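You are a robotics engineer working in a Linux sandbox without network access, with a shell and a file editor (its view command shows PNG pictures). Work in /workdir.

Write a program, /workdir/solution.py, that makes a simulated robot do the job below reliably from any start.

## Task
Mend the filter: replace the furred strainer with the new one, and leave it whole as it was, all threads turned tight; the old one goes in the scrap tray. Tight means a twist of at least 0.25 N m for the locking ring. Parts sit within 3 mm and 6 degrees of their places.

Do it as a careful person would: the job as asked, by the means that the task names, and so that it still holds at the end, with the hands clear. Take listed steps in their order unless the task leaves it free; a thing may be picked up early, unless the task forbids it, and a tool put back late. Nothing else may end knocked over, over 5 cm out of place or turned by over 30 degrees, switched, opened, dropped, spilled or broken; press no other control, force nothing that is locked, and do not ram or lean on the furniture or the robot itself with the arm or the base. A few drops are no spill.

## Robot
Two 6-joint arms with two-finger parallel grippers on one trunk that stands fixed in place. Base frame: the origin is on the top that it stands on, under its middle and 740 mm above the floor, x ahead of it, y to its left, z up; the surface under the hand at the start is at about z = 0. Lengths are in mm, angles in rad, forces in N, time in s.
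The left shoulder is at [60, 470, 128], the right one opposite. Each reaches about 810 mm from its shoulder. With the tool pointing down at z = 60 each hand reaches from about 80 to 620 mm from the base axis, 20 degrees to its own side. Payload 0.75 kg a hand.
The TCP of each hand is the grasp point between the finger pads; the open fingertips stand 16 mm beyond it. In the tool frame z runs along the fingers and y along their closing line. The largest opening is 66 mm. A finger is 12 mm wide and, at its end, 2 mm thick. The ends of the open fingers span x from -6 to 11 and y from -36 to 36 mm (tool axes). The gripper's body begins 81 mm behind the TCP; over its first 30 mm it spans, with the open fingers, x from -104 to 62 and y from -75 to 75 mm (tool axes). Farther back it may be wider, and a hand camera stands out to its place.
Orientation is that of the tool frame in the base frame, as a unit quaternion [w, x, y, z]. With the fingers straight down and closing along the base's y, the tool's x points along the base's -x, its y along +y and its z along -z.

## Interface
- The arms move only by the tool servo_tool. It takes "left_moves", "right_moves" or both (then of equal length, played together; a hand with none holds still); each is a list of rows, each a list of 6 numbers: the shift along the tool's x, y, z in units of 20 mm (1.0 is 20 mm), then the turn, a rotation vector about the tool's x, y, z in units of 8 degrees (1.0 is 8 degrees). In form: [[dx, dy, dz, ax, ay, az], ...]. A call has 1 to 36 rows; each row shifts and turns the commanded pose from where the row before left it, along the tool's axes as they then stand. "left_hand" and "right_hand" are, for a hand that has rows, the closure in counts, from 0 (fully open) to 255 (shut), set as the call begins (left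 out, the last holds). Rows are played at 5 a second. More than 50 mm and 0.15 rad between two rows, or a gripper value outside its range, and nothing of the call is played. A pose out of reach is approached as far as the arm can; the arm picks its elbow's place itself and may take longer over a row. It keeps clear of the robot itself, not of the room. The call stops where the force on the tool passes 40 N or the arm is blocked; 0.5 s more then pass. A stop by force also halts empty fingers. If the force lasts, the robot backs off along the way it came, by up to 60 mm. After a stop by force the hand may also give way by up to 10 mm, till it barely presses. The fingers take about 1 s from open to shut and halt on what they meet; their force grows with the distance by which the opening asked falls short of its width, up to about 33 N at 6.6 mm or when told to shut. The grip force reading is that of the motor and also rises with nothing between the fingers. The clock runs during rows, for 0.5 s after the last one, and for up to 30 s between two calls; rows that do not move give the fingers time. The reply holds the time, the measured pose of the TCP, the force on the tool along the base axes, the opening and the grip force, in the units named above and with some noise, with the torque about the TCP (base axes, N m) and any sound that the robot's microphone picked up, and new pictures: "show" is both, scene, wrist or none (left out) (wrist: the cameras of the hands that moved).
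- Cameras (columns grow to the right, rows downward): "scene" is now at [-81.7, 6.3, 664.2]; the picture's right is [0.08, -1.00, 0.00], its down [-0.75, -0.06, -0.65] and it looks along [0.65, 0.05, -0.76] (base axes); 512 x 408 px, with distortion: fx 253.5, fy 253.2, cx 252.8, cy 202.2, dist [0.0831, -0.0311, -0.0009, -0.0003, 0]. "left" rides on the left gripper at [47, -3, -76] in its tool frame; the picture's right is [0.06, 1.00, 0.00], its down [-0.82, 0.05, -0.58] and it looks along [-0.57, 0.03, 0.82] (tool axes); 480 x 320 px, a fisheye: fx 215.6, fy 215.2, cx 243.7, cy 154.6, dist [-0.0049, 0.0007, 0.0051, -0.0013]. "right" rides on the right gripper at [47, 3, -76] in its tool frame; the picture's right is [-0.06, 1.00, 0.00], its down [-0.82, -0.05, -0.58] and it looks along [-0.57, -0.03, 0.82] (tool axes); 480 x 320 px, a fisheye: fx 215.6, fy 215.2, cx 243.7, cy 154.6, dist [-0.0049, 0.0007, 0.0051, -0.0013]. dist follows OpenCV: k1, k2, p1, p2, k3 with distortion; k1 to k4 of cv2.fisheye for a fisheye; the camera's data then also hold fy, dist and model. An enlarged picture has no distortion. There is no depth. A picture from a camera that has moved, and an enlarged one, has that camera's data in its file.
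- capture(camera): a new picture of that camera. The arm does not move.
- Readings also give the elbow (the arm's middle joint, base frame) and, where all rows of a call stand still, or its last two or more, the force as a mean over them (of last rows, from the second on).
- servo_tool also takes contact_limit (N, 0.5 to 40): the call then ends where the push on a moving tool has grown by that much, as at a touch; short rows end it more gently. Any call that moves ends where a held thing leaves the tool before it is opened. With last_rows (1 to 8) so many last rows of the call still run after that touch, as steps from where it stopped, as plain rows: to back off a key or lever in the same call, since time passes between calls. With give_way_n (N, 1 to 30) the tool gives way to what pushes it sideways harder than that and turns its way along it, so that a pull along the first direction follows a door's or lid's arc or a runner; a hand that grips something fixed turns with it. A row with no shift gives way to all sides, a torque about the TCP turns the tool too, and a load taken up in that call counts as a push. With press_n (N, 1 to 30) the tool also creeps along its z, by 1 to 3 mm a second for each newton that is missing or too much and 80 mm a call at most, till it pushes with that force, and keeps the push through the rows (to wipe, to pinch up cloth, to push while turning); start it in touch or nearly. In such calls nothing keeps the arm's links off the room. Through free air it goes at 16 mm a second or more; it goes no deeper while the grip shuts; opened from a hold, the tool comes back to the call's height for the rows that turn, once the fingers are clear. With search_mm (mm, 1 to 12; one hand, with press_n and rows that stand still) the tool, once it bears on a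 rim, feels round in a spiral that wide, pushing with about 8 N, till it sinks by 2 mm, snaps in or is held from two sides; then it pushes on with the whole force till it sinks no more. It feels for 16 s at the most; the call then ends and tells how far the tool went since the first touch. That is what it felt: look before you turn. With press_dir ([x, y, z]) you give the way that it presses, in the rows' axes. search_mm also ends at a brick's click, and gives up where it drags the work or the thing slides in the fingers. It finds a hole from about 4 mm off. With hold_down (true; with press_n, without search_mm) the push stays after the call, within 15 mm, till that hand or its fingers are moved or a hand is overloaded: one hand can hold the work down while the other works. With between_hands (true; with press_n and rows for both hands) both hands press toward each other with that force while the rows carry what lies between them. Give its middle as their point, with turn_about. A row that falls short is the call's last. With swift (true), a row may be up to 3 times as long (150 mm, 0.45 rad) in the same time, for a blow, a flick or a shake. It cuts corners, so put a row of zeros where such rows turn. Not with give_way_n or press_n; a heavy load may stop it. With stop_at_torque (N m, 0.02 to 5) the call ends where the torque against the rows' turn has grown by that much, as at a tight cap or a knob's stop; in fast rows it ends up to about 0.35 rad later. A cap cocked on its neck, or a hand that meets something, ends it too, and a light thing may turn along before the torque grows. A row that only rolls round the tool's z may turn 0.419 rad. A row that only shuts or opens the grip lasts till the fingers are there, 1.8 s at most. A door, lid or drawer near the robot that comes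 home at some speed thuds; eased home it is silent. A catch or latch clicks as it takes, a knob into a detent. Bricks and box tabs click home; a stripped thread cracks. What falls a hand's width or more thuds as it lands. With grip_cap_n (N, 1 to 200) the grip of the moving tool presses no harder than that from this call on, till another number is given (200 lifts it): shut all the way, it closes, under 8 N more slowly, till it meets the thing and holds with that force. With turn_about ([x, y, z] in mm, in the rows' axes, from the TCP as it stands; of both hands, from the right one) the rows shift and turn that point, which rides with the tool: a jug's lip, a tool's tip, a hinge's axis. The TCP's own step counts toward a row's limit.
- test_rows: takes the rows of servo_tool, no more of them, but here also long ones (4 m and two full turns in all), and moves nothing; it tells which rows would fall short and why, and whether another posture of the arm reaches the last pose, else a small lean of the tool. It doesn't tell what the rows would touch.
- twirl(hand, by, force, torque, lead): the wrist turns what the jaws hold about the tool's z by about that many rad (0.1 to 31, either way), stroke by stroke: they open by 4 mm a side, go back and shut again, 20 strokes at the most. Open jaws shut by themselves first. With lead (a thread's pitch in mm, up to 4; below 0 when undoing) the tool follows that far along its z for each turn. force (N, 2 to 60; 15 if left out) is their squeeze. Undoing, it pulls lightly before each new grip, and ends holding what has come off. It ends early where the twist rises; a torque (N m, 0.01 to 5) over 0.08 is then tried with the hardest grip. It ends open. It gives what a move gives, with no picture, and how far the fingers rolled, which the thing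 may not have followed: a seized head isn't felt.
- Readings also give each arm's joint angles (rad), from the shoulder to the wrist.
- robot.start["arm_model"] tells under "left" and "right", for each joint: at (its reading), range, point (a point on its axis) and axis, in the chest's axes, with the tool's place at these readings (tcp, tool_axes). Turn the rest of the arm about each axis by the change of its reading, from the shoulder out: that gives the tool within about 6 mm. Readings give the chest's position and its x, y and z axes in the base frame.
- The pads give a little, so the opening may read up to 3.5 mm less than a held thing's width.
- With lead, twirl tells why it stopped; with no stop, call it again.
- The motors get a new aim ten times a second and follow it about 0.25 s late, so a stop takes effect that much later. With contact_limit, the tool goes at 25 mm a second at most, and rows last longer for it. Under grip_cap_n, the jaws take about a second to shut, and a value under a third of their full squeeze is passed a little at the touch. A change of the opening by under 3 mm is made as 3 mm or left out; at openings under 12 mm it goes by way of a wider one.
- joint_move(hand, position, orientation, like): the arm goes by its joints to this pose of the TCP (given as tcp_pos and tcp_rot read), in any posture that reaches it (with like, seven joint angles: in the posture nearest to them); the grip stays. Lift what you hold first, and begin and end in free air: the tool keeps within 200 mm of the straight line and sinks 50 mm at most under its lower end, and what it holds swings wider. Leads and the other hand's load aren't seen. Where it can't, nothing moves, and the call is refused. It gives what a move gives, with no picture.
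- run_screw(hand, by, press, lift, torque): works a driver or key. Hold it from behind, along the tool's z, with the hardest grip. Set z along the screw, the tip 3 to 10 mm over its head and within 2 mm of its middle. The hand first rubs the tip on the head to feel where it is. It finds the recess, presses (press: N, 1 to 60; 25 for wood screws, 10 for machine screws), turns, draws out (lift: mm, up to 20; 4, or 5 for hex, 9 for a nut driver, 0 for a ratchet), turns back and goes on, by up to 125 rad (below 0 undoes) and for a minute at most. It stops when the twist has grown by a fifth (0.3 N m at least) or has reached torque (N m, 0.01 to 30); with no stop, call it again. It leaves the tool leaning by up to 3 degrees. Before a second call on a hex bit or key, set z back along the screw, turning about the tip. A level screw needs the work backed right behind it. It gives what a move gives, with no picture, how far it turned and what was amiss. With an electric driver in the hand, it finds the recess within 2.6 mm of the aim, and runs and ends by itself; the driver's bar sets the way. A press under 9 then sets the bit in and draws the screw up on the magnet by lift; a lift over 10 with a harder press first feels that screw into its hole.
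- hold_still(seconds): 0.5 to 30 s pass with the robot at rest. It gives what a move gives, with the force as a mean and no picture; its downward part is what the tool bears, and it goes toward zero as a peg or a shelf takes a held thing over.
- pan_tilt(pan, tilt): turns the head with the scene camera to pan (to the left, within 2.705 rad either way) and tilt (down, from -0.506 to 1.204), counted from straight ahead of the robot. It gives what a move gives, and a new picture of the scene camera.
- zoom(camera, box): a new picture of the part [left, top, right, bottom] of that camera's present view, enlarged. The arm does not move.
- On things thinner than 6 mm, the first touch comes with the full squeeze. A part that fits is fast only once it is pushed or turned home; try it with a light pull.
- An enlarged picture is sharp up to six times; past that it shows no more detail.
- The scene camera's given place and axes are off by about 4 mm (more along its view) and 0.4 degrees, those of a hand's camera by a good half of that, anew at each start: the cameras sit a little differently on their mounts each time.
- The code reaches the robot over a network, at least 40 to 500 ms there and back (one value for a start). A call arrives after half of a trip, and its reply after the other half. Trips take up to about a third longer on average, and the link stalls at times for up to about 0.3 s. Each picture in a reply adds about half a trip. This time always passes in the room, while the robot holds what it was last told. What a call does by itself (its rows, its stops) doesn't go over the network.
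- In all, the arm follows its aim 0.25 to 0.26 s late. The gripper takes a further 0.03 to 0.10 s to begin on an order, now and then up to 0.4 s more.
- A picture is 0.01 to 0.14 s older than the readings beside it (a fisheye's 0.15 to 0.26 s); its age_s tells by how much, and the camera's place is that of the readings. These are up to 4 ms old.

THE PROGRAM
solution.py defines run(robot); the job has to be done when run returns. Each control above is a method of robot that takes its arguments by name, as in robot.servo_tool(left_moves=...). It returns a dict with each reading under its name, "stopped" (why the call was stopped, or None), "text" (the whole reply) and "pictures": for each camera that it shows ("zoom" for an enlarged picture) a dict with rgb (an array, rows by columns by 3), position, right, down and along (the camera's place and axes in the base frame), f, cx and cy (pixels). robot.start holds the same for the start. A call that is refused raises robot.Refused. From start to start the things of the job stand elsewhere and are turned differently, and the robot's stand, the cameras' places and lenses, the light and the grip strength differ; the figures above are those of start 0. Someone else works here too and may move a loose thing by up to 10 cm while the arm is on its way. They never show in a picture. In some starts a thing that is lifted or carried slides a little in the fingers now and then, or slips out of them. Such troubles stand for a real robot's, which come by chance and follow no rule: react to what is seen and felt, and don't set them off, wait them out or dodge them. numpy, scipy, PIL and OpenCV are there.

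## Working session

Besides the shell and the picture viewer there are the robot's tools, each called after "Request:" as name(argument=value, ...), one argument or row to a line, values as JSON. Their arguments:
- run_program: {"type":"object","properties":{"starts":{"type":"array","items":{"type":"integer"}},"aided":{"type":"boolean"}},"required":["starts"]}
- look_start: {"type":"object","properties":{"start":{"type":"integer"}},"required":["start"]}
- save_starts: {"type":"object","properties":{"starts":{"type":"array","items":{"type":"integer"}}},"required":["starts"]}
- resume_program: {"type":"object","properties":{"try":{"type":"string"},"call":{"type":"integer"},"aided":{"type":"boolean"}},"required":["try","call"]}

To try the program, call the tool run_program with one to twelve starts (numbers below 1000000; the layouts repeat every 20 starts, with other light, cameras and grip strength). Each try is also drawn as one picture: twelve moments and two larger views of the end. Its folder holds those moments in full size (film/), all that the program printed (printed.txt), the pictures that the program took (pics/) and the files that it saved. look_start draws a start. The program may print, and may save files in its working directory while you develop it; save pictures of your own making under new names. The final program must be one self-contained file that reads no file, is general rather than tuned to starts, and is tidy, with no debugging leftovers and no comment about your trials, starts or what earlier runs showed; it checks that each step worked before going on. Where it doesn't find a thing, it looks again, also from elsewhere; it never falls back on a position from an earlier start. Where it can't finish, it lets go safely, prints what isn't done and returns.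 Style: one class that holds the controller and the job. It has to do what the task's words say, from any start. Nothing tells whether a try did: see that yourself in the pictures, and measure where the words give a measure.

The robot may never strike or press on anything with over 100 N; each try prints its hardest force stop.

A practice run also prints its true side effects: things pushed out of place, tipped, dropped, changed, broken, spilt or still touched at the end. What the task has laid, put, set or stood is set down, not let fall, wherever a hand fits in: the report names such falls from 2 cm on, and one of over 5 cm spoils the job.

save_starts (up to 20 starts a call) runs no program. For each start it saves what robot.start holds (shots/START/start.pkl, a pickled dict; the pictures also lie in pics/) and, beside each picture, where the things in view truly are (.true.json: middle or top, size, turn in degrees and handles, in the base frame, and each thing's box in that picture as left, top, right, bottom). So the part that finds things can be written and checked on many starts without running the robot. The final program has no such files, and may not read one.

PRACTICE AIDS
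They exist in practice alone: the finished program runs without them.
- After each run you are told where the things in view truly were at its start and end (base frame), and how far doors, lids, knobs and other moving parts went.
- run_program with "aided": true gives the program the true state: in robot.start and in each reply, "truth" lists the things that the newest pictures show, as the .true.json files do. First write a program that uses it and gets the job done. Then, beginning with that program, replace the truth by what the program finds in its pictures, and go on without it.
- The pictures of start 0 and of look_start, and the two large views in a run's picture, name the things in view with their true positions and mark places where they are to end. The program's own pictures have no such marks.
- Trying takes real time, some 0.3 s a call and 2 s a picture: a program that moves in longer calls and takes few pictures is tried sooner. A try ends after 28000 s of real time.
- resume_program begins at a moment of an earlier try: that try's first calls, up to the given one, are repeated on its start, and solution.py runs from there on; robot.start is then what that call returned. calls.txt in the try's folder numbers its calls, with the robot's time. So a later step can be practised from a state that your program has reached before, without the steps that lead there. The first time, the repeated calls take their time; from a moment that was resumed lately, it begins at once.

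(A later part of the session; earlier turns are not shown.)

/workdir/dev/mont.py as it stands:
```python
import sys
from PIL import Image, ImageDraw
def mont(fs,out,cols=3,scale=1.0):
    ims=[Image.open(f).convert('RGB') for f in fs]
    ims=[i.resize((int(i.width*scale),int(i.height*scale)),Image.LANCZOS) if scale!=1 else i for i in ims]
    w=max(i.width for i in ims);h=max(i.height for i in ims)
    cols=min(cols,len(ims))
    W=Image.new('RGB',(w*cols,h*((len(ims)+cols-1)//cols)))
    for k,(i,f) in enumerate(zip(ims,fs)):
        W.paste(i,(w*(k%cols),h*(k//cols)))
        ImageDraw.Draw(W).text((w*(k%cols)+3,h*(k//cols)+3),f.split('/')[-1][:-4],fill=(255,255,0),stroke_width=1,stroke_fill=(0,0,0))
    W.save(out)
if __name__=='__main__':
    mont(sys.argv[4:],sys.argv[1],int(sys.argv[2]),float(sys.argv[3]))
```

```bash
cd /workdir && cat runs/017_start6/printed.txt | cut -c1-220
```

```text
CHECKPOINT c0 call 0 clock 0.0 real 0
===== find the things
[3] mount left [ 0.33  0.93 -0.2   0.15 -0.   -0.2 ] 1.0 dbg/003_1.jpg
[6] mount right [ 1.75 -4.41  1.2   0.06 -0.01 -0.12] 1.0 dbg/006_2.jpg
[9] sight scene blue [ 5.53 -9.12 -2.96  0.13  0.08 -4.04] [0.12 0.49 0.86 0.26 0.31 0.17] 0.95 dbg/009_3.jpg
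      part filter [279.93 -16.1   -2.96] tilt [0.15 0.05] err [ 8.02 -2.06 -3.46] true tilt 0
[10] sight scene red [ 7.3  -9.84 -2.2  -0.31  0.24  0.03] [0.58 0.33 0.83 0.24 0.19 0.14] 0.96 dbg/010_4.jpg
      part scrap tray [ 347.3  -239.84   -2.2 ] tilt [0.24 0.31] err [10.35 -3.77 -2.7 ] true tilt 0
[11] sight scene white [-5.38  0.15  0.76 -0.09 -0.04  2.65] [ 1.86  0.2   2.69  0.25  0.35 10.62] 1.0 dbg/011_5.jpg
      part new strainer [259.67 272.81   0.76] tilt [-0.09  0.05] err [ 7.61 -1.16 -3.24] true tilt 0
[11] spot right [ 180. -160.] 30.2 dbg/011_6.jpg
[11] spot right [ 345. -415.] 30.17 dbg/011_7.jpg
CHECKPOINT c1 call 11 clock 15.0 real 20
===== unscrew the ring
[13] sight right blue [16.86 12.82  3.44  1.32 -2.62 -2.42] [0.27 0.17 0.58 0.1  0.27 0.21] 0.91 dbg/013_8.jpg
[13]   surprise 4.94 
      head [275.94 -16.05] yaw 75.7 err [ 3.94 -2.05] -0.3 off [-15.12   1.28 -12.07 -13.71  50.31 -52.6 ]
[15] sight right blue [-0.86  0.15 -0.61  0.    0.04 -0.08] [0.18 0.15 0.37 0.08 0.19 0.16] 0.93 dbg/015_9.jpg
[15]   surprise 0.62 
      head [275.69 -16.61] yaw 75.7 err [ 3.69 -2.61] -0.3 off [-15.59   0.87 -13.29 -12.94  51.24 -54.6 ]
[17] sight right blue [-1.12 -0.27  1.77 -0.32 -0.3   0.05] [0.29 0.14 0.25 0.07 0.12 0.16] 0.9 dbg/017_10.jpg
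[17]   surprise 8.1 
      head [274.14 -17.15] yaw 75.4 err [ 2.14 -3.15] -0.6 off [-12.32   7.   -18.28 -15.15  56.17 -43.51]
[20] sight right blue [-1.21 -0.97  3.12  0.11  0.29 -0.15] [0.14 0.25 0.11 0.13 0.09 0.22] 0.86 dbg/020_11.jpg
[20]   surprise 8.79 
      head [275.23 -12.21] yaw 75.2 err [3.23 1.79] -0.8 off [ -8.4   26.6  -36.91 -20.56  55.33 -33.34]
[22] sight right blue [-2.13  2.19 -1.47  0.2   0.58  0.18] [0.21 0.19 0.14 0.1  0.11 0.21] 0.83 dbg/022_12.jpg
[22]   surprise 3.52 
      head [276.31 -11.68] yaw 75.3 err [4.31 2.32] -0.7 off [-12.62  27.93 -42.16 -16.78  52.   -41.59]
[24] sight right blue [ 1.17 -0.6   0.48 -0.02 -0.09 -0.05] [0.27 0.13 0.13 0.08 0.12 0.17] 0.89 dbg/024_13.jpg
[24]   surprise 1.81 
      head [276.11 -12.18] yaw 75.3 err [4.11 1.82] -0.7 off [-12.15  25.02 -36.77 -16.1   51.33 -42.51]
[28] settle 4 [ 0.37 -0.76 -0.58] 
[31] sight right blue [ 0.12 -0.37 -0.09 -0.04  0.02 -0.05] [0.14 0.28 0.17 0.13 0.08 0.21] 0.83 dbg/031_14.jpg
[31]   surprise 0.26 
      head [276.07 -12.2 ] yaw 75.3 err [4.07 1.8 ] -0.7 off [-11.66  24.2  -35.85 -15.6   50.75 -42.55]
[31] settle 0 [-0.72 -0.63  0.16] 
[33] stroke ring 45.6 p [-1.98 -1.48 -0.34] F [-5.3 -9.8  1.7] tw -0.14 56.8 T ring -2.0 46.0 head [271.0, -16.0] -104.0
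[36] sight right blue [-1.37 -0.75 -0.31 -0.11  0.11 -1.1 ] [0.12 0.21 0.17 0.13 0.07 0.24] 0.83 dbg/036_15.jpg
[36]   surprise 4.13 
      head [275.55 -13.35] yaw 74.4 err [4.55 2.65] -1.6 off [-10.79  21.54 -32.92 -14.6   47.15 -43.62]
[38] settle 2 [-0.62 -0.47 -0.86] 
[40] stroke ring 46.1 p [-2.13 -0.11  0.44] F [-5.1 -6.3  0.4] tw -0.12 56.6 T ring 101.0 46.0 head [271.0, -17.0] -105.0
[43] sight right blue [-1.36 -0.41  0.15 -0.03 -0.03 -0.81] [0.12 0.19 0.18 0.13 0.08 0.22] 0.83 dbg/043_16.jpg
[43]   surprise 2.86 
      head [275.13 -14.57] yaw 73.7 err [4.13 2.43] -1.3 off [-10.2   21.22 -32.15 -14.03  46.04 -44.88]
[46] settle 3 [ 0.32 -0.49  0.2 ] 
[48] stroke ring 46.7 p [-1.76 -0.24 -0.52] F [-6.6 -9.3  1. ] tw -0.13 57.0 T ring -156.0 47.0 head [271.0, -18.0] -105.0
[51] sight right blue [-0.61  0.03 -0.16  0.01 -0.06 -0.22] [0.11 0.18 0.17 0.13 0.07 0.2 ] 0.84 dbg/051_17.jpg
[51]   surprise 0.78 
      head [274.83 -15.34] yaw 73.6 err [3.83 2.66] -1.4 off [-10.1   20.55 -31.6  -13.67  46.41 -46.16]
[51] settle 0 [-0.17 -0.95 -0.45] 
[53] stroke ring 47.3 p [-1.74  0.01  0.27] F [ -6.  -10.5   3. ] tw -0.13 56.4 T ring -54.0 47.0 head [271.0, -19.0] -105.0
[56] sight right blue [-0.69 -0.43  0.21 -0.06 -0.05 -0.58] [0.12 0.2  0.17 0.13 0.08 0.23] 0.91 dbg/056_18.jpg
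[56]   surprise 1.49 
      head [274.56 -16.17] yaw 73.0 err [3.56 2.83] -2.0 off [ -9.68  20.26 -30.84 -12.39  45.99 -47.21]
[58] settle 2 [-0.11 -1.   -1.25] 
[60] stroke ring 47.9 p [-3.26 -0.85  0.83] F [-5.8 -8.3  1.6] tw -0.16 57.2 T ring 50.0 48.0 head [270.0, -21.0] -106.0
[63] sight right blue [-3.3   0.17 -0.27 -0.08  0.17 -0.21] [0.11 0.17 0.16 0.13 0.07 0.2 ] 0.85 dbg/063_19.jpg
[63]   surprise 6.29 
      head [273.53 -18.04] yaw 72.9 err [3.53 2.96] -1.1 off [ -9.84  20.6  -32.52 -11.97  43.88 -47.06]
[69] settle 6 [ 0.18  0.77 -0.59] 
[71] stroke ring 48.4 p [-0.78 -0.28  1.07] F [-4.5 -7.7  0.9] tw -0.14 56.4 T ring 153.0 48.0 head [270.0, -22.0] -106.0
[74] sight right blue [-0.25  0.19  0.06 -0.01 -0.04 -0.03] [0.11 0.17 0.17 0.13 0.07 0.2 ] 0.84 dbg/074_20.jpg
[74]   surprise 0.16 
      head [273.28 -18.38] yaw 72.8 err [3.28 3.62] -1.2 off [-10.01  20.51 -32.29 -11.5   44.07 -47.52]
[78] settle 4 [0.83 0.39 1.45] 
[80] stroke ring 49.0 p [-0.49 -1.14 -1.14] F [-5.3 -6.9 -1. ] tw -0.19 57.0 T ring -104.0 49.0 head [270.0, -22.0] -106.0
[83] sight right blue [-0.46 -0.25  0.48 -0.03 -0.08 -0.03] [0.11 0.18 0.17 0.13 0.07 0.2 ] 0.85 dbg/083_21.jpg
[83]   surprise 0.6 
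      head [273.09 -19.06] yaw 72.8 err [3.09 2.94] -1.2 off [ -9.81  21.04 -31.93 -10.62  44.15 -47.96]
[85] settle 2 [ 0.08  0.44 -1.12] 
[87] stroke ring 49.6 p [-1.48  0.05  1.44] F [-5.7 -8.3  3.4] tw -0.13 56.8 T ring -1.0 50.0 head [270.0, -23.0] -106.0
[90] sight right blue [-1.26 -0.1  -0.38 -0.03  0.04 -0.26] [0.11 0.18 0.16 0.13 0.07 0.2 ] 0.84 dbg/090_22.jpg
[90]   surprise 1.02 
      head [272.73 -19.88] yaw 72.6 err [2.73 3.12] -1.4 off [ -9.63  20.6  -32.53 -10.14  43.92 -48.51]
[91] settle 1 [-0.38  0.6   0.42] 
[93] stroke ring 50.2 p [-0.62 -0.6  -0.32] F [-6.2 -8.2  1. ] tw -0.15 56.6 T ring 102.0 50.0 head [269.0, -24.0] -106.0
[96] sight right blue [-0.62 -0.28 -0.02  0.08  0.01 -0.19] [0.11 0.17 0.16 0.12 0.07 0.2 ] 0.86 dbg/096_23.jpg
[96]   surprise 0.53 
      head [272.84 -20.22] yaw 72.5 err [3.84 3.78] -1.5 off [ -9.06  21.12 -33.01 -11.54  43.68 -48.61]
[103] settle 7 [-1.02 -0.4   0.57] 
[105] stroke ring 50.7 p [-2.25 -0.21 -0.31] F [-3.4 -3.9 -1.9] tw -0.15 57.0 T ring -155.0 51.0 head [269.0, -26.0] -106.0
[108] sight right blue [-1.99  0.64  0.15  0.08 -0.04 -0.17] [0.11 0.17 0.16 0.12 0.07 0.2 ] 0.85 dbg/108_24.jpg
[108]   surprise 3.53 
      head [272.02 -21.65] yaw 72.4 err [3.02 4.35] -1.6 off [ -9.17  22.13 -33.79 -12.79  43.57 -49.28]
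[110] settle 2 [ 0.62 -0.41 -0.76] 
[112] stroke ring 51.0 p [-0.77  0.39  0.46] F [-2.7 -4.4  0.2] tw -0.09 56.2 T ring -52.0 51.0 head [269.0, -26.0] -106.0
[115] sight right blue [-0.2  -0.09  0.03  0.04 -0.04  0.01] [0.11 0.17 0.16 0.12 0.07 0.19] 0.89 dbg/115_25.jpg
[115]   surprise 0.17 
      head [272.04 -21.92] yaw 72.4 err [3.04 4.08] -1.6 off [ -8.97  22.28 -33.81 -13.15  43.93 -49.67]
[115] settle 0 [0.64 0.38 1.13] 
[117] stroke ring 51.0 p [ 0.5  -0.14 -0.74] F [-4.6 -6.7  0.7] tw -0.12 56.8 T ring 53.0 51.0 head [269.0, -25.0] -106.0
[121] sight right blue [ 1.62 -1.21  1.42 -0.08 -0.22  0.4 ] [0.29 0.13 0.16 0.09 0.15 0.3 ] 0.83 dbg/121_26.jpg
[121]   surprise 2.07 
      head [272.34 -22.4 ] yaw 72.8 err [3.34 2.6 ] -1.2 off [ -8.04  20.94 -28.5  -14.08  43.99 -46.63]
[122] sight right dark [-0.15 -0.33  1.61  0.08 -0.1   0.  ] [0.22 0.29 0.55 0.92 0.8  0.06] 0.77 dbg/122_27.jpg
      part ring [272.19 -22.73  52.61] tilt [-0.1  -0.08] err [2.17 2.26 1.11] true tilt 0
CHECKPOINT c2 call 122 clock 246.9 real 442
===== take off the bowl
[124] sight right blue [-1.56  0.33 -1.32  0.09  0.22  0.3 ] [0.26 0.11 0.35 0.07 0.1  0.2 ] 0.86 dbg/124_28.jpg
[124]   surprise 2.66 
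      head [272.13 -23.05] yaw 73.0 err [3.13 1.95] -1.0 off [ -7.65  17.97 -27.43 -15.49  41.61 -44.9 ]
[127] sight right blue [ 0.06 -0.04 -0.38 -0.03 -0.03  0.07] [0.22 0.11 0.25 0.06 0.11 0.17] 0.81 dbg/127_29.jpg
[127]   surprise 0.39 
      head [272.  -23.3] yaw 73.0 err [3.  1.7] -1.0 off [ -7.71  17.03 -27.31 -15.39  42.91 -43.93]
[128] settle 1 [-0.72  0.53  0.29] 
[129] take bowl 38.6 [ 0.3 -0.7  2.8] 
[130] lift 3 [ 1.2  -0.21  0.5 ] [2.3 4.5 0. ] 
[131] lift 7 [1.43 0.5  6.11] [ 0.1  0.7 -2. ] 
[132] lift 12 [ 2.6   1.93 11.54] [-0.4  0.5 -4. ] 
[135] sight right dark [-1.09  0.93  0.66  0.71 -1.14 -0.  ] [0.2  0.13 0.36 0.31 0.55 0.06] 0.9 dbg/135_30.jpg
      part bowl [ 176.76 -160.41   37.  ] tilt [ 0.19 -0.95] err [-0.08  3.78  2.99] true tilt 1
[138] lower 6.52 [ 1.17 -0.33 -0.78] [0.1 0.1 1.3] 
[139] lower 4.02 [-0.97  0.13 -0.27] [-0.3  0.8  1.1] 
[140] lower 1.52 [0.37 0.04 1.13] [-0.2  0.4  1.3] 
[141] lower -0.98 [1.93 1.41 2.69] [-0.4 -2.2 10.8] 
[145] sight right dark [ 0.2  -0.7   0.47  0.16  0.    0.  ] [0.2  0.23 0.51 0.26 0.2  0.06] 0.88 dbg/145_31.jpg
      part bowl [ 182.13 -159.29    2.18] tilt [ 0.   -0.16] err [0.13 3.58 2.18] true tilt 0
CHECKPOINT c3 call 145 clock 274.8 real 486
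===== take off the cap
[147] sight right blue [-0.21 -0.15  0.17 -0.14 -0.05  0.1 ] [0.26 0.11 0.36 0.06 0.11 0.16] 0.92 dbg/147_32.jpg
[147]   surprise 1.29 
      head [271.78 -23.55] yaw 73.0 err [2.78 1.45] -1.0 off [ -8.41  17.65 -27.85 -13.69  43.8  -42.98]
[150] sight right blue [-0.16  0.44 -0.19 -0.01  0.    0.06] [0.27 0.11 0.33 0.06 0.13 0.16] 0.92 dbg/150_33.jpg
[150]   surprise 0.26 
      head [271.71 -23.64] yaw 73.0 err [2.71 1.36] -1.0 off [ -9.17  17.59 -28.33 -13.67  44.16 -42.81]
[151] settle 1 [ 0.1  -0.32  0.51] 
[152] take cap 24.5 [-0.6 -3.6  2.4] 
[153] lift 3 [-0.26  0.71  1.89] [2.7 4.4 0.6] 
[154] lift 7 [-0.93 -0.62  4.93] [-0.2  0.5 -2.3] 
[155] lift 12 [-1.02 -0.15  9.55] [ 0.2  0.9 -2.2] 
[158] sight right blue [0. 0. 0. 0. 0. 0.] [1.62 0.54 3.   1.14 3.42 0.06] 0.0 dbg/158_34.jpg
      part cap [ 341.14 -410.6    35.3 ] tilt [ 0.02 -1.08] err [-2.85 -3.75 -0.2 ] true tilt 3
[161] lower 5.45 [ 0.1  -0.12  0.42] [ 0.4 -0.8  1.3] 
[162] lower 2.95 [-1.47 -0.61 -1.13] [-1.2  0.3  0.1] 
[163] lower 0.45 [1.52 0.19 1.37] [1.  0.2 1.5] 
[164] lower -2.05 [0.83 0.84 1.54] [-1.4 -0.4  5.3] 
[165] lower -4.55 [0.81 0.85 3.84] [-7.6 -0.9 19.6] 
[169] sight right blue [ 5.18  0.3   1.33  0.01 -0.    0.  ] [0.64 0.14 0.67 0.38 0.4  0.06] 0.82 dbg/169_35.jpg
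      part cap [ 350.99 -413.85    0.61] tilt [-0.   -0.01] err [ 1.99 -2.85  0.11] true tilt 0
CHECKPOINT c4 call 169 clock 302.7 real 522
===== scrap the old strainer
[171] sight right blue [ 0.19 -0.53  0.1   0.06 -0.06 -0.14] [0.27 0.11 0.38 0.08 0.11 0.16] 1.0 dbg/171_36.jpg
[171]   surprise 0.69 
      head [271.81 -23.73] yaw 73.0 err [2.81 1.27] -1.0 off [ -7.92  17.67 -28.33 -14.45  44.93 -43.42]
[174] sight right blue [-0.22  0.24  0.21  0.01 -0.02  0.05] [0.25 0.11 0.3  0.08 0.12 0.15] 1.0 dbg/174_37.jpg
[174]   surprise 0.28 
      head [271.81 -23.75] yaw 73.0 err [2.81 1.25] -1.0 off [ -8.21  18.59 -29.06 -14.66  44.9  -43.4 ]
[178] settle 4 [-0.53 -0.28 -0.42] 
[179] take old strainer 28.3 [ 1.   5.  -0.6] 
[180] lift 3 [-0.27 -0.85  2.34] [-1.3 -4.1 -1.2] 
[181] lift 7 [-0.43 -0.71  5.97] [ 0.7 -0.3 -2.5] 
[182] lift 12 [-0.51 -0.88  9.51] [ 1.   0.3 -2.3] 
[186] sight scene red [ 7.22 -9.81 -2.12 -0.29  0.27  0.02] [0.59 0.33 0.84 0.24 0.21 0.14] 0.91 dbg/186_38.jpg
      part scrap tray [ 347.22 -239.81   -2.12] tilt [0.27 0.29] err [10.28 -3.75 -2.62] true tilt 0
[188] sight right rust [ 1.15  0.63  1.09  0.58 -0.63  0.  ] [0.34 0.21 0.67 0.39 0.86 0.06] 1.0 dbg/188_39.jpg
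      part old strainer [ 348.42 -239.51   38.15] tilt [ 0.05 -0.68] err [2.45 0.03 3.15] true tilt 1
[191] lower 10.73 [-0.02  0.94  0.17] [0.  0.5 1.1] 
[192] lower 8.23 [ 0.07 -0.6  -0.08] [-0.4  1.6  1.8] 
[193] lower 5.73 [ 0.71  0.52 -0.29] [0.  1.1 3.2] 
[194] lower 3.23 [ 1.67 -1.02  2.34] [-2.4 -1.6  2.9] 
[195] lower 0.73 [ 2.37 -0.27  4.73] [-1.1 -1.9  9.3] 
[199] sight right rust [ 0.01 -0.11  1.07  0.04  0.01 -0.  ] [0.26 0.22 0.66 0.25 0.3  0.06] 0.98 dbg/199_40.jpg
      part old strainer [ 349.6  -240.2     6.53] tilt [ 0.01 -0.04] err [ 2.61 -0.23  2.53] true tilt 0
CHECKPOINT c5 call 199 clock 338.2 real 563
===== fit the new strainer
[202] sight left blue [  2.35  -0.14 -14.07   1.6   -0.09   0.88] [0.36 0.41 0.93 0.55 0.45 0.28] 1.0 dbg/202_41.jpg
[202]   surprise 1.31 
      head [273.19 -24.3 ] yaw 72.8 err [4.19 0.7 ] -1.2 off [ 16.   -19.17 -11.78 -20.09  12.04  -2.34]
[204] sight left blue [-1.12  1.23  2.29 -0.06  0.13 -0.07] [0.25 0.26 0.65 0.48 0.39 0.21] 0.97 dbg/204_42.jpg
[204]   surprise 3.11 
      head [274.87 -25.29] yaw 72.5 err [ 5.87 -0.29] -1.5 off [  8.68 -10.49 -17.36 -16.5   11.3  -14.26]
[206] sight left white [-3.45  4.25  1.51  0.16 -0.12 -0.  ] [0.4  0.42 1.18 0.33 0.34 0.06] 0.88 dbg/206_43.jpg
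      part new strainer [256.22 277.06   5.51] tilt [-0.12 -0.16] err [4.13 2.95 1.51] true tilt 0
[209] sight left white [ 0.18 -1.04  2.04  0.28 -0.25 -0.  ] [0.3  0.32 0.81 0.31 0.32 0.06] 1.0 dbg/209_44.jpg
      part new strainer [256.4  276.02   7.55] tilt [-0.25 -0.28] err [4.23 1.83 3.55] true tilt 0
[212] settle 3 [-0.66 -0.19 -1.22] 
[213] take new strainer 28.9 [-0.2 -1.  -0.3] 
[214] lift 3 [0.35 1.3  2.41] [-1.   1.7 -1.7] 
[215] lift 7 [1.22 0.43 6.39] [-0.5  0.2 -2.8] 
[216] lift 12 [ 0.69  0.95 11.45] [-0.4 -0.2 -3.3] 
[219] sight left blue [ 0.16  0.12 -0.2   0.04 -0.05 -0.02] [0.51 0.5  0.96 0.45 0.38 0.25] 0.43 dbg/219_45.jpg
[219]   surprise 0.04 
[220] sight left blue [5.26 3.22 1.08 0.02 0.01 0.49] [0.24 0.18 1.53 0.5  0.42 0.24] 0.56 dbg/220_46.jpg
[220]   surprise 0.53 
      head [273.98 -19.5 ] yaw 73.0 err [4.98 5.5 ] -1.0 off [  7.75  -8.76 -16.59 -16.05   8.65 -16.63]
[221] sight left white [-0.35 -0.15  1.55 -0.16  0.74  0.  ] [0.33 0.23 0.66 0.4  0.86 0.06] 0.89 dbg/221_47.jpg
      part new strainer [274.14 -24.33  92.83] tilt [ 0.34 -1.4 ] err [2.37 3.71 7.82] true tilt 2
[230] settle 7 [-0.15  0.73 -0.23] 
[231] lower 74.73 [-0.31 -0.    2.71] [ 1.7 -5.1  0.5] 
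[232] lower 72.23 [-1.64 -1.18 -2.03] [-0.1 -3.2  1.9] 
[233] lower 69.73 [-1.41 -0.81  0.96] [-4.3  2.4 -2.7] 
[234] lower 67.23 [-1.42 -0.92 -0.83] [-0.6 -3.1  2.5] 
[235] lower 64.73 [-1.36 -0.83  1.37] [-1.1 -2.   2.8] 
[236] lower 62.23 [-1.07 -1.38  3.57] [-1.9 -2.5  7.2] 
[238] sight left blue [-0.78 -0.14  4.14 -0.23  0.37 -0.11] [0.14 0.13 0.39 0.43 0.38 0.17] 0.91 dbg/238_48.jpg
[238]   surprise 5.13 
      head [274.72 -19.55] yaw 72.8 err [4.72 5.45] -1.2 off [  6.16   0.69 -19.54 -16.19   9.55 -19.64]
[239] sight left white [ 3.33 -0.36  0.06 -0.39 -2.84 -0.  ] [0.36 0.22 0.69 0.39 0.86 0.06] 0.95 dbg/239_49.jpg
      part new strainer [280.66 -15.33  87.96] tilt [-0.93  1.52] err [4.03 3.71 3.94] true tilt 3
[242] settle 2 [-0.21 -0.42  0.34] 
[243] lower 74.16 [-1.58  2.27 -0.01] [ 1.7 -6.7  0.3] 
[244] lower 71.66 [0.11 0.31 1.01] [ 2.  -5.7  1.4] 
[245] lower 69.16 [-0.98 -0.73 -0.92] [-1.3  0.2  0.7] 
[246] lower 66.66 [-1.08 -0.83  0.86] [ 0.2 -4.5  0. ] 
[247] lower 64.16 [-0.88 -1.    1.47] [ 0.3 -5.6  1.5] 
[248] lower 61.66 [-0.34 -2.14 -0.03] [-2.7  0.4  6.1] 
[250] sight left blue [ 0.08 -0.15  1.29 -0.04  0.09  0.02] [0.13 0.13 0.4  0.39 0.37 0.15] 0.89 dbg/250_50.jpg
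[250]   surprise 1.25 
      head [274.89 -19.59] yaw 72.8 err [4.89 5.41] -1.2 off [  6.47   3.28 -19.93 -16.55   9.01 -20.08]
[251] sight left white [-1.36 -0.26  0.07 -0.29  1.2   0.  ] [0.32 0.22 0.68 0.38 0.84 0.06] 0.95 dbg/251_51.jpg
      part new strainer [276.42 -15.29  86.59] tilt [ 0.7  -1.86] err [3.89 2.45 2.57] true tilt 2
[257] settle 5 [-0.64 -0.2  -0.27] 
[258] lower 74.77 [ 1.49 -0.44 -1.81] [0.6 1.9 5.1] 
[259] lower 72.27 [ 1.49 -0.44  0.69] [0.9 0.7 4.5] 
[260] lower 69.77 [ 1.38 -0.43  3.19] [0.4 1.1 8.2] 
Traceback (most recent call last):
  File "solution.py", line 1019, in run
    d.run()
    ~~~~~^^
  File "solution.py", line 948, in run
    step()
    ~~~~^^
  File "solution.py", line 1012, in g
    self.checkpoint('c%d' % i); print('=====', label); return f()
                                                              ~^^
  File "solution.py", line 940, in <lambda>
    ("fit the new strainer", lambda: self.install("new strainer")),
                                     ~~~~~~~~~~~~^^^^^^^^^^^^^^^^
  File "solution.py", line 923, in install
    raise RuntimeError("the %s does not go on" % name)
RuntimeError: the new strainer does not go on
```

```bash
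cd /workdir && sed -n '/CHECKPOINT c2/,$p' runs/017_start0/printed.txt | cut -c1-200 | head -120; grep -E "stroke|STOP|TEXT" runs/017_start0/printed.txt | cut -c1-200
```

```text
CHECKPOINT c2 call 101 clock 245.8 real 445
===== take off the bowl
[103] sight right blue [ 1.18  0.    0.73 -0.09 -0.11 -0.02] [0.1  0.25 0.31 0.11 0.06 0.18] 0.82 dbg/103_28.jpg
[103]   surprise 0.98 
      head [317.56 -30.56] yaw 125.5 err [7.56 0.44] -0.5 off [ 20.82  14.87 -17.88 -80.38 -10.13  32.3 ]
[106] sight right blue [-0.37  0.49 -0.57  0.09  0.03  0.02] [0.11 0.24 0.25 0.12 0.06 0.17] 0.79 dbg/106_29.jpg
[106]   surprise 0.37 
      head [317.5  -30.71] yaw 125.5 err [7.5  0.29] -0.5 off [ 21.15  14.13 -18.29 -80.67 -10.6   32.75]
[107] settle 1 [-0.22  0.22 -0.05] 
[108] take bowl 38.9 [-1.  -0.9  1.4] 
[109] lift 3 [ 1.15 -0.1   0.43] [2.8 5.  0.3] 
[110] lift 7 [-0.9  -0.5   3.63] [ 0.9  0.2 -3. ] 
[111] lift 12 [-1.12 -0.81  8.15] [ 0.4 -0.6 -2.9] 
[114] sight right dark [-0.25 -0.51 -0.38 -0.45 -2.55 -0.  ] [0.23 0.12 0.3  0.3  0.62 0.06] 0.84 dbg/114_30.jpg
      part bowl [155.8  -70.41  36.38] tilt [-1.65 -2.54] err [6.38 1.42 1.31] true tilt 1
[117] lower 5.84 [ 1.61  0.24 -0.31] [0.8 1.3 1.6] 
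[118] lower 3.34 [ 0.56  0.05 -0.35] [ 0.6 -1.   0.5] 
[119] lower 0.84 [ 0.03  0.36 -0.18] [0.8 0.9 1.6] 
[120] lower -1.66 [0.18 1.15 1.8 ] [ 0.8 -1.4  6.9] 
[124] sight right dark [-0.49 -0.31 -1.17  0.09 -0.64 -0.  ] [0.15 0.27 0.6  0.31 0.2  0.06] 0.8 dbg/124_31.jpg
      part bowl [154.69 -69.16  -1.04] tilt [-0.64 -0.09] err [ 7.14  1.76 -1.04] true tilt 0
CHECKPOINT c3 call 124 clock 278.1 real 498
===== take off the cap
[126] sight right blue [ 0.1   0.01  0.55 -0.02 -0.07 -0.04] [0.1  0.22 0.3  0.09 0.06 0.17] 0.87 dbg/126_32.jpg
[126]   surprise 0.37 
      head [317.44 -30.86] yaw 125.5 err [7.44 0.14] -0.5 off [ 21.46  14.64 -17.51 -81.45 -11.04  32.53]
[129] sight right blue [ 0.35  0.61 -0.31  0.07 -0.04  0.05] [0.11 0.21 0.29 0.09 0.06 0.16] 0.88 dbg/129_33.jpg
[129]   surprise 0.48 
      head [317.41 -30.95] yaw 125.5 err [7.41 0.05] -0.5 off [ 21.03  14.38 -17.92 -82.53 -11.27  32.55]
[135] settle 6 [ 0.84 -0.19  0.16] 
[136] take cap 24.9 [-1.4 -2.6  2.3] 
[137] lift 3 [-1.01 -0.9   2.1 ] [ 0.3  1.1 -2.3] 
[138] lift 7 [-1.21 -1.4   6.12] [ 0.7  0.2 -2.1] 
[139] lift 12 [-0.77 -1.51 11.32] [-0.8  0.  -2. ] 
[142] sight right blue [ 1.24 -0.04 -2.86 -0.01  2.99 -0.  ] [1.   0.29 0.83 1.1  2.55 0.06] 1.0 dbg/142_34.jpg
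      part cap [ 361.35 -386.95   32.61] tilt [ 2.73 -0.26] err [10.71 -2.98 -1.9 ] true tilt 1
[145] lower 6.26 [-1.86 -0.9  -0.38] [-3.5 -0.5  0. ] 
[146] lower 3.76 [1.55 0.16 0.75] [0.7 0.4 1.8] 
[147] lower 1.26 [-0.39  0.01 -0.21] [0.2 0.  2.4] 
[148] lower -1.24 [0.31 0.22 1.06] [1.3 0.4 1.6] 
[149] lower -3.74 [0.98 0.44 1.13] [-1.2 -0.6  7.8] 
[153] sight right blue [-2.48  0.12  1.07  0.02  0.    0.  ] [0.62 0.18 0.66 0.39 0.4  0.06] 0.82 dbg/153_35.jpg
      part cap [ 358.5  -389.44   -1.53] tilt [ 0.   -0.02] err [ 9.5  -3.44 -2.03] true tilt 0
CHECKPOINT c4 call 153 clock 316.8 real 544
===== scrap the old strainer
[155] sight right blue [-0.15 -0.46  0.77 -0.11 -0.03 -0.05] [0.1  0.22 0.29 0.1  0.08 0.18] 0.88 dbg/155_36.jpg
[155]   surprise 0.42 
      head [317.36 -31.09] yaw 125.5 err [ 7.36 -0.09] -0.5 off [ 21.34  15.24 -17.21 -82.13 -10.95  32.46]
[158] sight right blue [ 0.03  0.61 -1.27  0.1  -0.01  0.02] [0.11 0.22 0.26 0.11 0.08 0.17] 0.91 dbg/158_37.jpg
[158]   surprise 1.2 
      head [317.2  -31.39] yaw 125.5 err [ 7.2  -0.39] -0.5 off [ 21.2   13.07 -17.57 -82.86 -10.22  32.47]
[159] settle 1 [-0.09  0.08 -0.94] 
[160] take old strainer 28.7 [-1.1 -3.4  1.5] 
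[161] lift 3 [0.63 0.71 0.19] [2.3 5.  0.2] 
[162] lift 7 [0.51 1.09 4.96] [-0.3 -1.6 -3.5] 
[163] lift 12 [0.76 1.68 9.45] [-1.  -1.3 -2.2] 
[167] sight scene red [ 11.49  -7.21 -12.36   0.16  -0.32  -6.1 ] [0.62 0.32 0.91 0.28 0.21 0.17] 0.89 dbg/167_38.jpg
      part scrap tray [ 341.49 -217.21  -12.36] tilt [-0.33 -0.14] err [ 12.42  -3.24 -12.86] true tilt 0
[169] sight right rust [-1.29 -0.55 -0.28 -0.47  0.22  0.  ] [0.35 0.22 0.67 0.41 1.06 0.06] 1.0 dbg/169_39.jpg
      part old strainer [ 339.93 -222.91   35.58] tilt [0.3  1.06] err [ 8.14 -1.19  0.58] true tilt 1
[172] lower 10.56 [-0.24  0.07 -0.11] [ 0.4 -0.2  1.9] 
[173] lower 8.06 [ 0.3   0.18 -0.36] [0.7 0.  2.2] 
[174] lower 5.56 [-1.   -0.96 -0.81] [-0.3 -0.4  0.7] 
[175] lower 3.06 [-0.83 -0.69  1.28] [-1.8 -3.1  6.3] 
[179] sight right rust [ 0.02  0.1   0.61  0.13 -0.15 -0.  ] [0.27 0.26 0.74 0.28 0.3  0.06] 1.0 dbg/179_40.jpg
      part old strainer [ 340.68 -217.79    4.95] tilt [-0.15 -0.13] err [ 8.58 -1.88  0.95] true tilt 0
CHECKPOINT c5 call 179 clock 352.1 real 586
===== fit the new strainer
[182] sight left blue [-10.18   7.26  -4.34   0.53   1.24   1.27] [0.45 0.18 0.75 0.61 0.34 0.23] 1.0 dbg/182_41.jpg
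[182]   surprise 2.63 
      head [314.91 -30.21] yaw 125.9 err [4.91 0.79] -0.1 off [-10.9  -14.57  -8.03   4.2   45.09 -29.15]
[184] sight left blue [ 2.81  1.49  0.41 -0.19 -0.31 -0.06] [0.26 0.2  0.75 0.52 0.37 0.17] 0.74 dbg/184_42.jpg
[184]   surprise 7.23 
      head [316.21 -31.02] yaw 125.7 err [ 6.21 -0.02] -0.3 off [-19.96  -9.18 -12.16  11.29  37.88 -42.63]
[186] sight left white [-1.86  0.91  1.89 -0.08  0.06  0.  ] [0.5  0.52 1.6  0.34 0.35 0.06] 0.76 dbg/186_43.jpg
      part new strainer [281.63 218.23   5.89] tilt [0.06 0.08] err [ 3.67 -0.72  1.89] true tilt 0
[189] sight left white [-1.19  0.3   3.06  0.13 -0.19  0.  ] [0.27 0.29 0.62 0.31 0.31 0.06] 0.98 dbg/189_44.jpg
      part new strainer [280.44 218.53   8.95] tilt [-0.19 -0.13] err [ 2.31 -0.56  4.95] true tilt 0
[193] settle 4 [ 0.37  0.2  -0.53] 
[194] take new strainer 28.8 [ 1.8 -3.1  1.2] 
[195] lift 3 [ 2.07 -0.99  4.23] [ 0.1  1.1 -2.9] 
[196] lift 7 [ 2.33 -1.04  8.17] [ 0.8  0.4 -3. ] 
[197] lift 12 [ 2.52 -1.36 12.42] [ 0.6  0.6 -2.3] 
[200] sight left blue [-1.14 -1.22  3.5   0.15  0.25 -0.03] [0.49 0.21 0.68 0.52 0.32 0.21] 0.78 dbg/200_45.jpg
[200]   surprise 5.38 
      head [317.04 -32.09] yaw 125.6 err [ 7.04 -1.09] -0.4 off [-16.41  -0.36 -16.52   8.02  38.18 -38.86]
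[201] sight left white [ 0.02  0.34  0.63  0.22 -0.01  0.  ] [0.33 0.27 0.66 0.41 0.9  0.06] 0.71 dbg/201_46.jpg
      part new strainer [315.78 -33.03  89.48] tilt [-0.21 -0.91] err [3.63 1.34 5.48] true tilt 1
[204] settle 2 [-0.73  0.3   0.03] 
[205] lower 74.47 [ 0.33 -0.03  0.95] [ 2.9 -7.  -0.3] 
[206] lower 71.97 [ 1.7  -2.79  3.32] [ 1.  -0.2  4.7] 
[207] lower 69.47 [ 1.67 -2.68  5.81] [ 2.7 -3.6 10.5] 
[209] sight left blue [ 0.06 -0.06  1.27  0.01 -0.    0.03] [0.48 0.17 0.55 0.52 0.31 0.19] 0.78 dbg/209_47.jpg
[209]   surprise 0.88 
      head [317.31 -32.31] yaw 125.6 err [ 7.31 -1.31] -0.4 off [-16.67   1.29 -15.19   8.35  35.19 -40.32]
[210] sight left white [-2.31 -0.06  0.22 -0.06  2.05  0.  ] [0.32 0.25 0.64 0.39 0.92 0.06] 0.76 dbg/210_48.jpg
      part new strainer [312.92 -27.19  87.2 ] tilt [ 1.5  -3.02] err [3.94 0.75 4.13] true tilt 4
[212] settle 1 [0.09 0.5  0.08] 
[213] lower 74.42 [ 0.32  0.31 -0.04] [ 3.8 -6.1 -0.6] 
[214] lower 71.92 [0.02 0.31 2.56] [ 2.4 -6.1  0.5] 
[215] lower 69.42 [ 1.9  -3.76  4.41] [ 1.2 -3.6  8.5] 
[217] sight left blue [ 0.46  0.53 -0.12  0.   -0.09  0.01] [0.47 0.15 0.48 0.51 0.31 0.18] 0.97 dbg/217_49.jpg
[217]   surprise 0.3 
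      head [317.48 -32.46] yaw 125.6 err [ 7.48 -1.46] -0.4 off [-17.89   1.35 -15.31   8.79  33.68 -42.24]
[218] sight left white [-2.78 -0.11  0.26 -0.1   2.55  0.  ] [0.33 0.29 0.6  0.44 0.95 0.06] 0.74 dbg/218_50.jpg
      part new strainer [314.53 -27.96  92.16] tilt [ 1.7  -2.78] err [3.68 1.15 4.1 ] true tilt 4
[220] settle 1 [-0.06  0.    1.2 ] 
[221] lower 73.3 [-0.7  -0.73 -0.14] [ 2.6 -6.4  0.5] 
[222] lower 70.8 [-1.39 -0.51  0.76] [-2.7  2.4  3.5] 
[223] lower 68.3 [-1.68 -0.26 -2.83] [-0.7 -0.8  1.5] 
[224] lower 65.8 [-1.61  0.17 -1.24] [ 0.3 -5.8 -0.9] 
[225] lower 63.3 [-1.44 -0.4   1.65] [ 2.1 -5.6  1.1] 
[226] lower 60.8 [-1.12 -0.94  1.32] [-3.8  1.7  5.1] 
[227] lower 58.3 [-1.   -1.    3.82] [-4.7  6.   6.5] 
Traceback (most recent call last):
  File "solution.py", line 1019, in run
[32] stroke ring 45.6 p [-0.65  0.03  0.17] F [-5.4 -5.5  0.6] tw -0.11 56.7 T ring 51.0 46.0 head [313.0, -23.0] -53.0
[37] stroke ring 46.1 p [-1.94  1.84  1.03] F [-4.7 -2.8 -0.5] tw -0.13 57.0 T ring 154.0 46.0 head [313.0, -24.0] -53.0
[43] stroke ring 46.7 p [-1.56  0.69  0.55] F [-5.5 -3.7  0.8] tw -0.11 56.8 T ring -108.0 47.0 head [313.0, -24.0] -53.0
[50] stroke ring 47.3 p [-1.09  0.67  1.62] F [-5.1 -5.1  1.1] tw -0.15 57.1 T ring -4.0 47.0 head [313.0, -25.0] -54.0
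[57] stroke ring 47.9 p [-0.81  0.68  2.29] F [-4.6 -6.   1.7] tw -0.12 56.3 T ring 99.0 48.0 head [313.0, -26.0] -54.0
[62] stroke ring 48.4 p [-0.73  0.84  1.11] F [-5.9 -8.   1.8] tw -0.16 57.1 T ring -158.0 48.0 head [312.0, -26.0] -54.0
[68] stroke ring 49.0 p [-0.52  0.16  1.97] F [-6.3 -8.7  1.7] tw -0.13 56.6 T ring -54.0 49.0 head [312.0, -27.0] -54.0
[75] stroke ring 49.6 p [-0.09  0.53  1.88] F [-5.  -4.9  0.5] tw -0.13 56.8 T ring 49.0 50.0 head [312.0, -27.0] -54.0
[80] stroke ring 50.2 p [-1.78  0.37  1.7 ] F [-4.1 -2.4  0.3] tw -0.04 57.0 T ring 153.0 50.0 head [311.0, -29.0] -54.0
[86] stroke ring 50.7 p [0.45 0.03 2.62] F [-5.  -6.5  2.9] tw -0.04 56.3 T ring -103.0 51.0 head [310.0, -30.0] -54.0
[91] stroke ring 51.0 p [0.06 2.22 2.17] F [-4.2 -3.   1. ] tw -0.03 57.0 T ring 0.0 51.0 head [310.0, -30.0] -54.0
[96] stroke ring 51.0 p [-0.55  0.11  1.34] F [-3.6 -5.   0.1] tw -0.09 56.6 T ring 103.0 51.0 head [310.0, -31.0] -54.0
```

View /workdir/runs/017_start6/film.png

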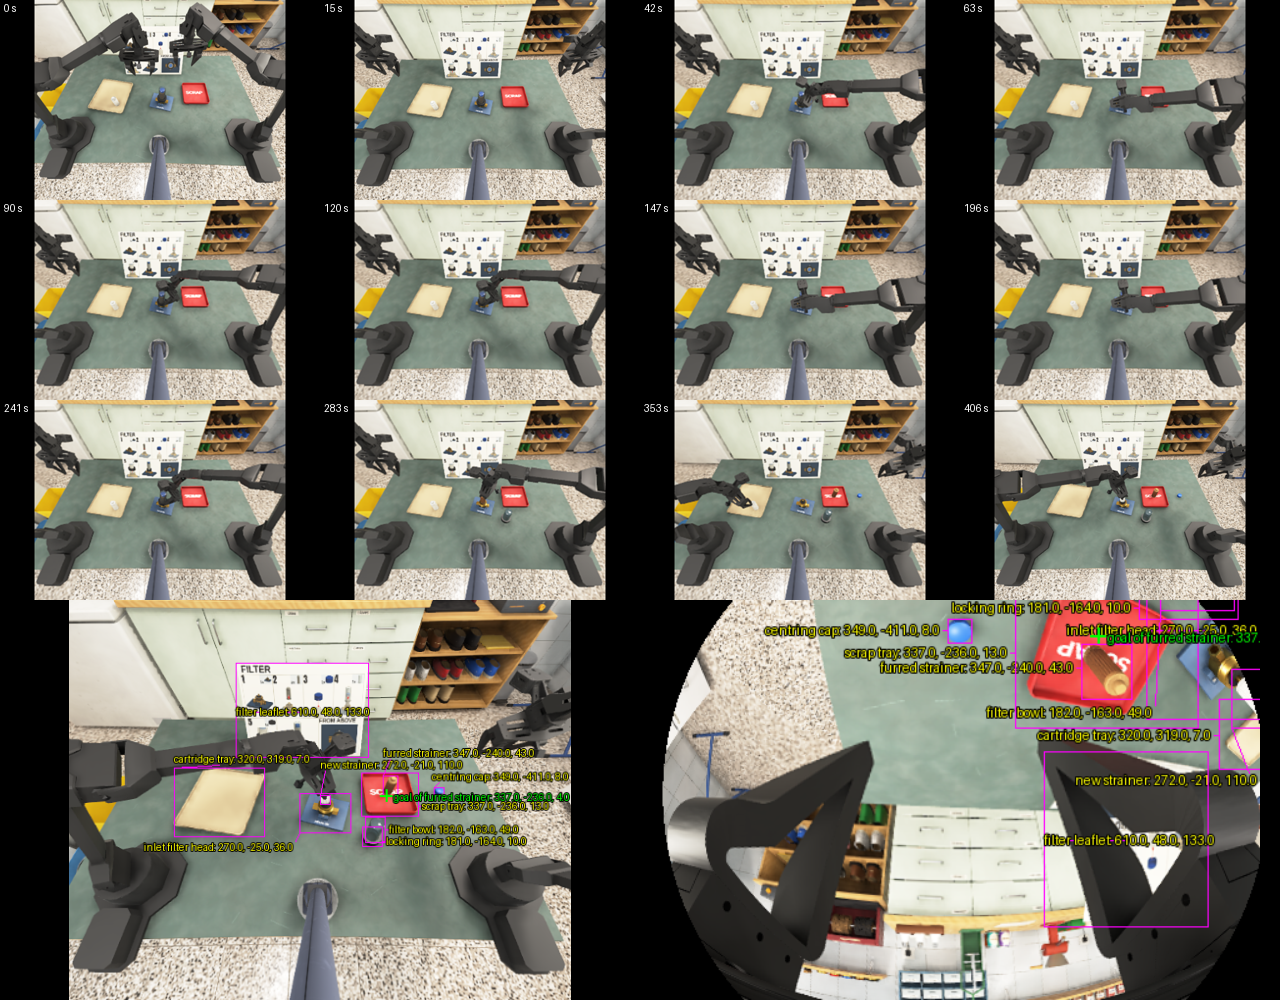

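```bash
cd /workdir && R=runs/017_start6/dbg; S=runs/017_start0/dbg; python3 dev/mont.py /tmp/m.png 4 0.5 $R/209_44.jpg $R/219_45.jpg $R/220_46.jpg $R/221_47.jpg $R/238_48.jpg $R/239_49.jpg $S/189_44.jpg $S/200_45.jpg $S/201_46.jpg $S/209_47.jpg $S/217_49.jpg $R/188_39.jpg; python3 -c "
import pickle
s=pickle.load(open('runs/017_start6/sights/239.pkl','rb'))
for k,v in s['truth'].items(): print(v)
print(s['picture']['rgb'].shape, s['picture']['f'])"
```

```text
{'name': 'inlet filter head', 'centre': [270.0, -25.0, 36.0], 'size': [140.0, 110.0, 71.0], 'yaw': -106.0, 'tilt': 0, 'foot_top_z': [0.0, 71.0]}
{'name': 'new strainer', 'centre': [276.0, -18.0, 123.0], 'size': [30.0, 30.0, 78.0], 'yaw': -121.0, 'tilt': 3, 'foot_top_z': [83.0, 163.0]}
{'name': 'centring cap', 'centre': [349.0, -411.0, 8.0], 'size': [26.0, 26.0, 15.0], 'yaw': -155.0, 'tilt': 0, 'foot_top_z': [0.0, 15.0]}
{'name': 'filter bowl', 'centre': [182.0, -163.0, 49.0], 'size': [47.0, 47.0, 98.0], 'yaw': -100.0, 'tilt': 0, 'foot_top_z': [0.0, 98.0]}
{'name': 'locking ring', 'centre': [181.0, -164.0, 10.0], 'size': [58.0, 58.0, 19.0], 'yaw': 58.0, 'tilt': 0, 'foot_top_z': [0.0, 19.0]}
{'name': 'furred strainer', 'centre': [347.0, -240.0, 43.0], 'size': [30.0, 30.0, 78.0], 'yaw': -130.0, 'tilt': 0, 'foot_top_z': [4.0, 82.0]}
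{'name': 'scrap', 'top': [337.0, -236.0, 4.0], 'size': [154.0, 154.0], 'yaw': -90.0}
{'name': 'scrap tray', 'centre': [337.0, -236.0, 13.0], 'size': [160.0, 160.0, 25.0], 'yaw': -90.0, 'tilt': 0, 'foot_top_z': [0.0, 25.0]}
{'name': 'cartridge tray', 'centre': [320.0, 319.0, 7.0], 'size': [220.0, 240.0, 14.0], 'yaw': -99.0, 'tilt': 0, 'foot_top_z': [0.0, 14.0]}
{'name': 'filter leaflet', 'centre': [610.0, 48.0, 133.0], 'size': [420.0, 193.0, 265.0], 'yaw': -90.0, 'tilt': 0, 'foot_top_z': [0.0, 265.0]}
(480, 480, 3) 588.9
```

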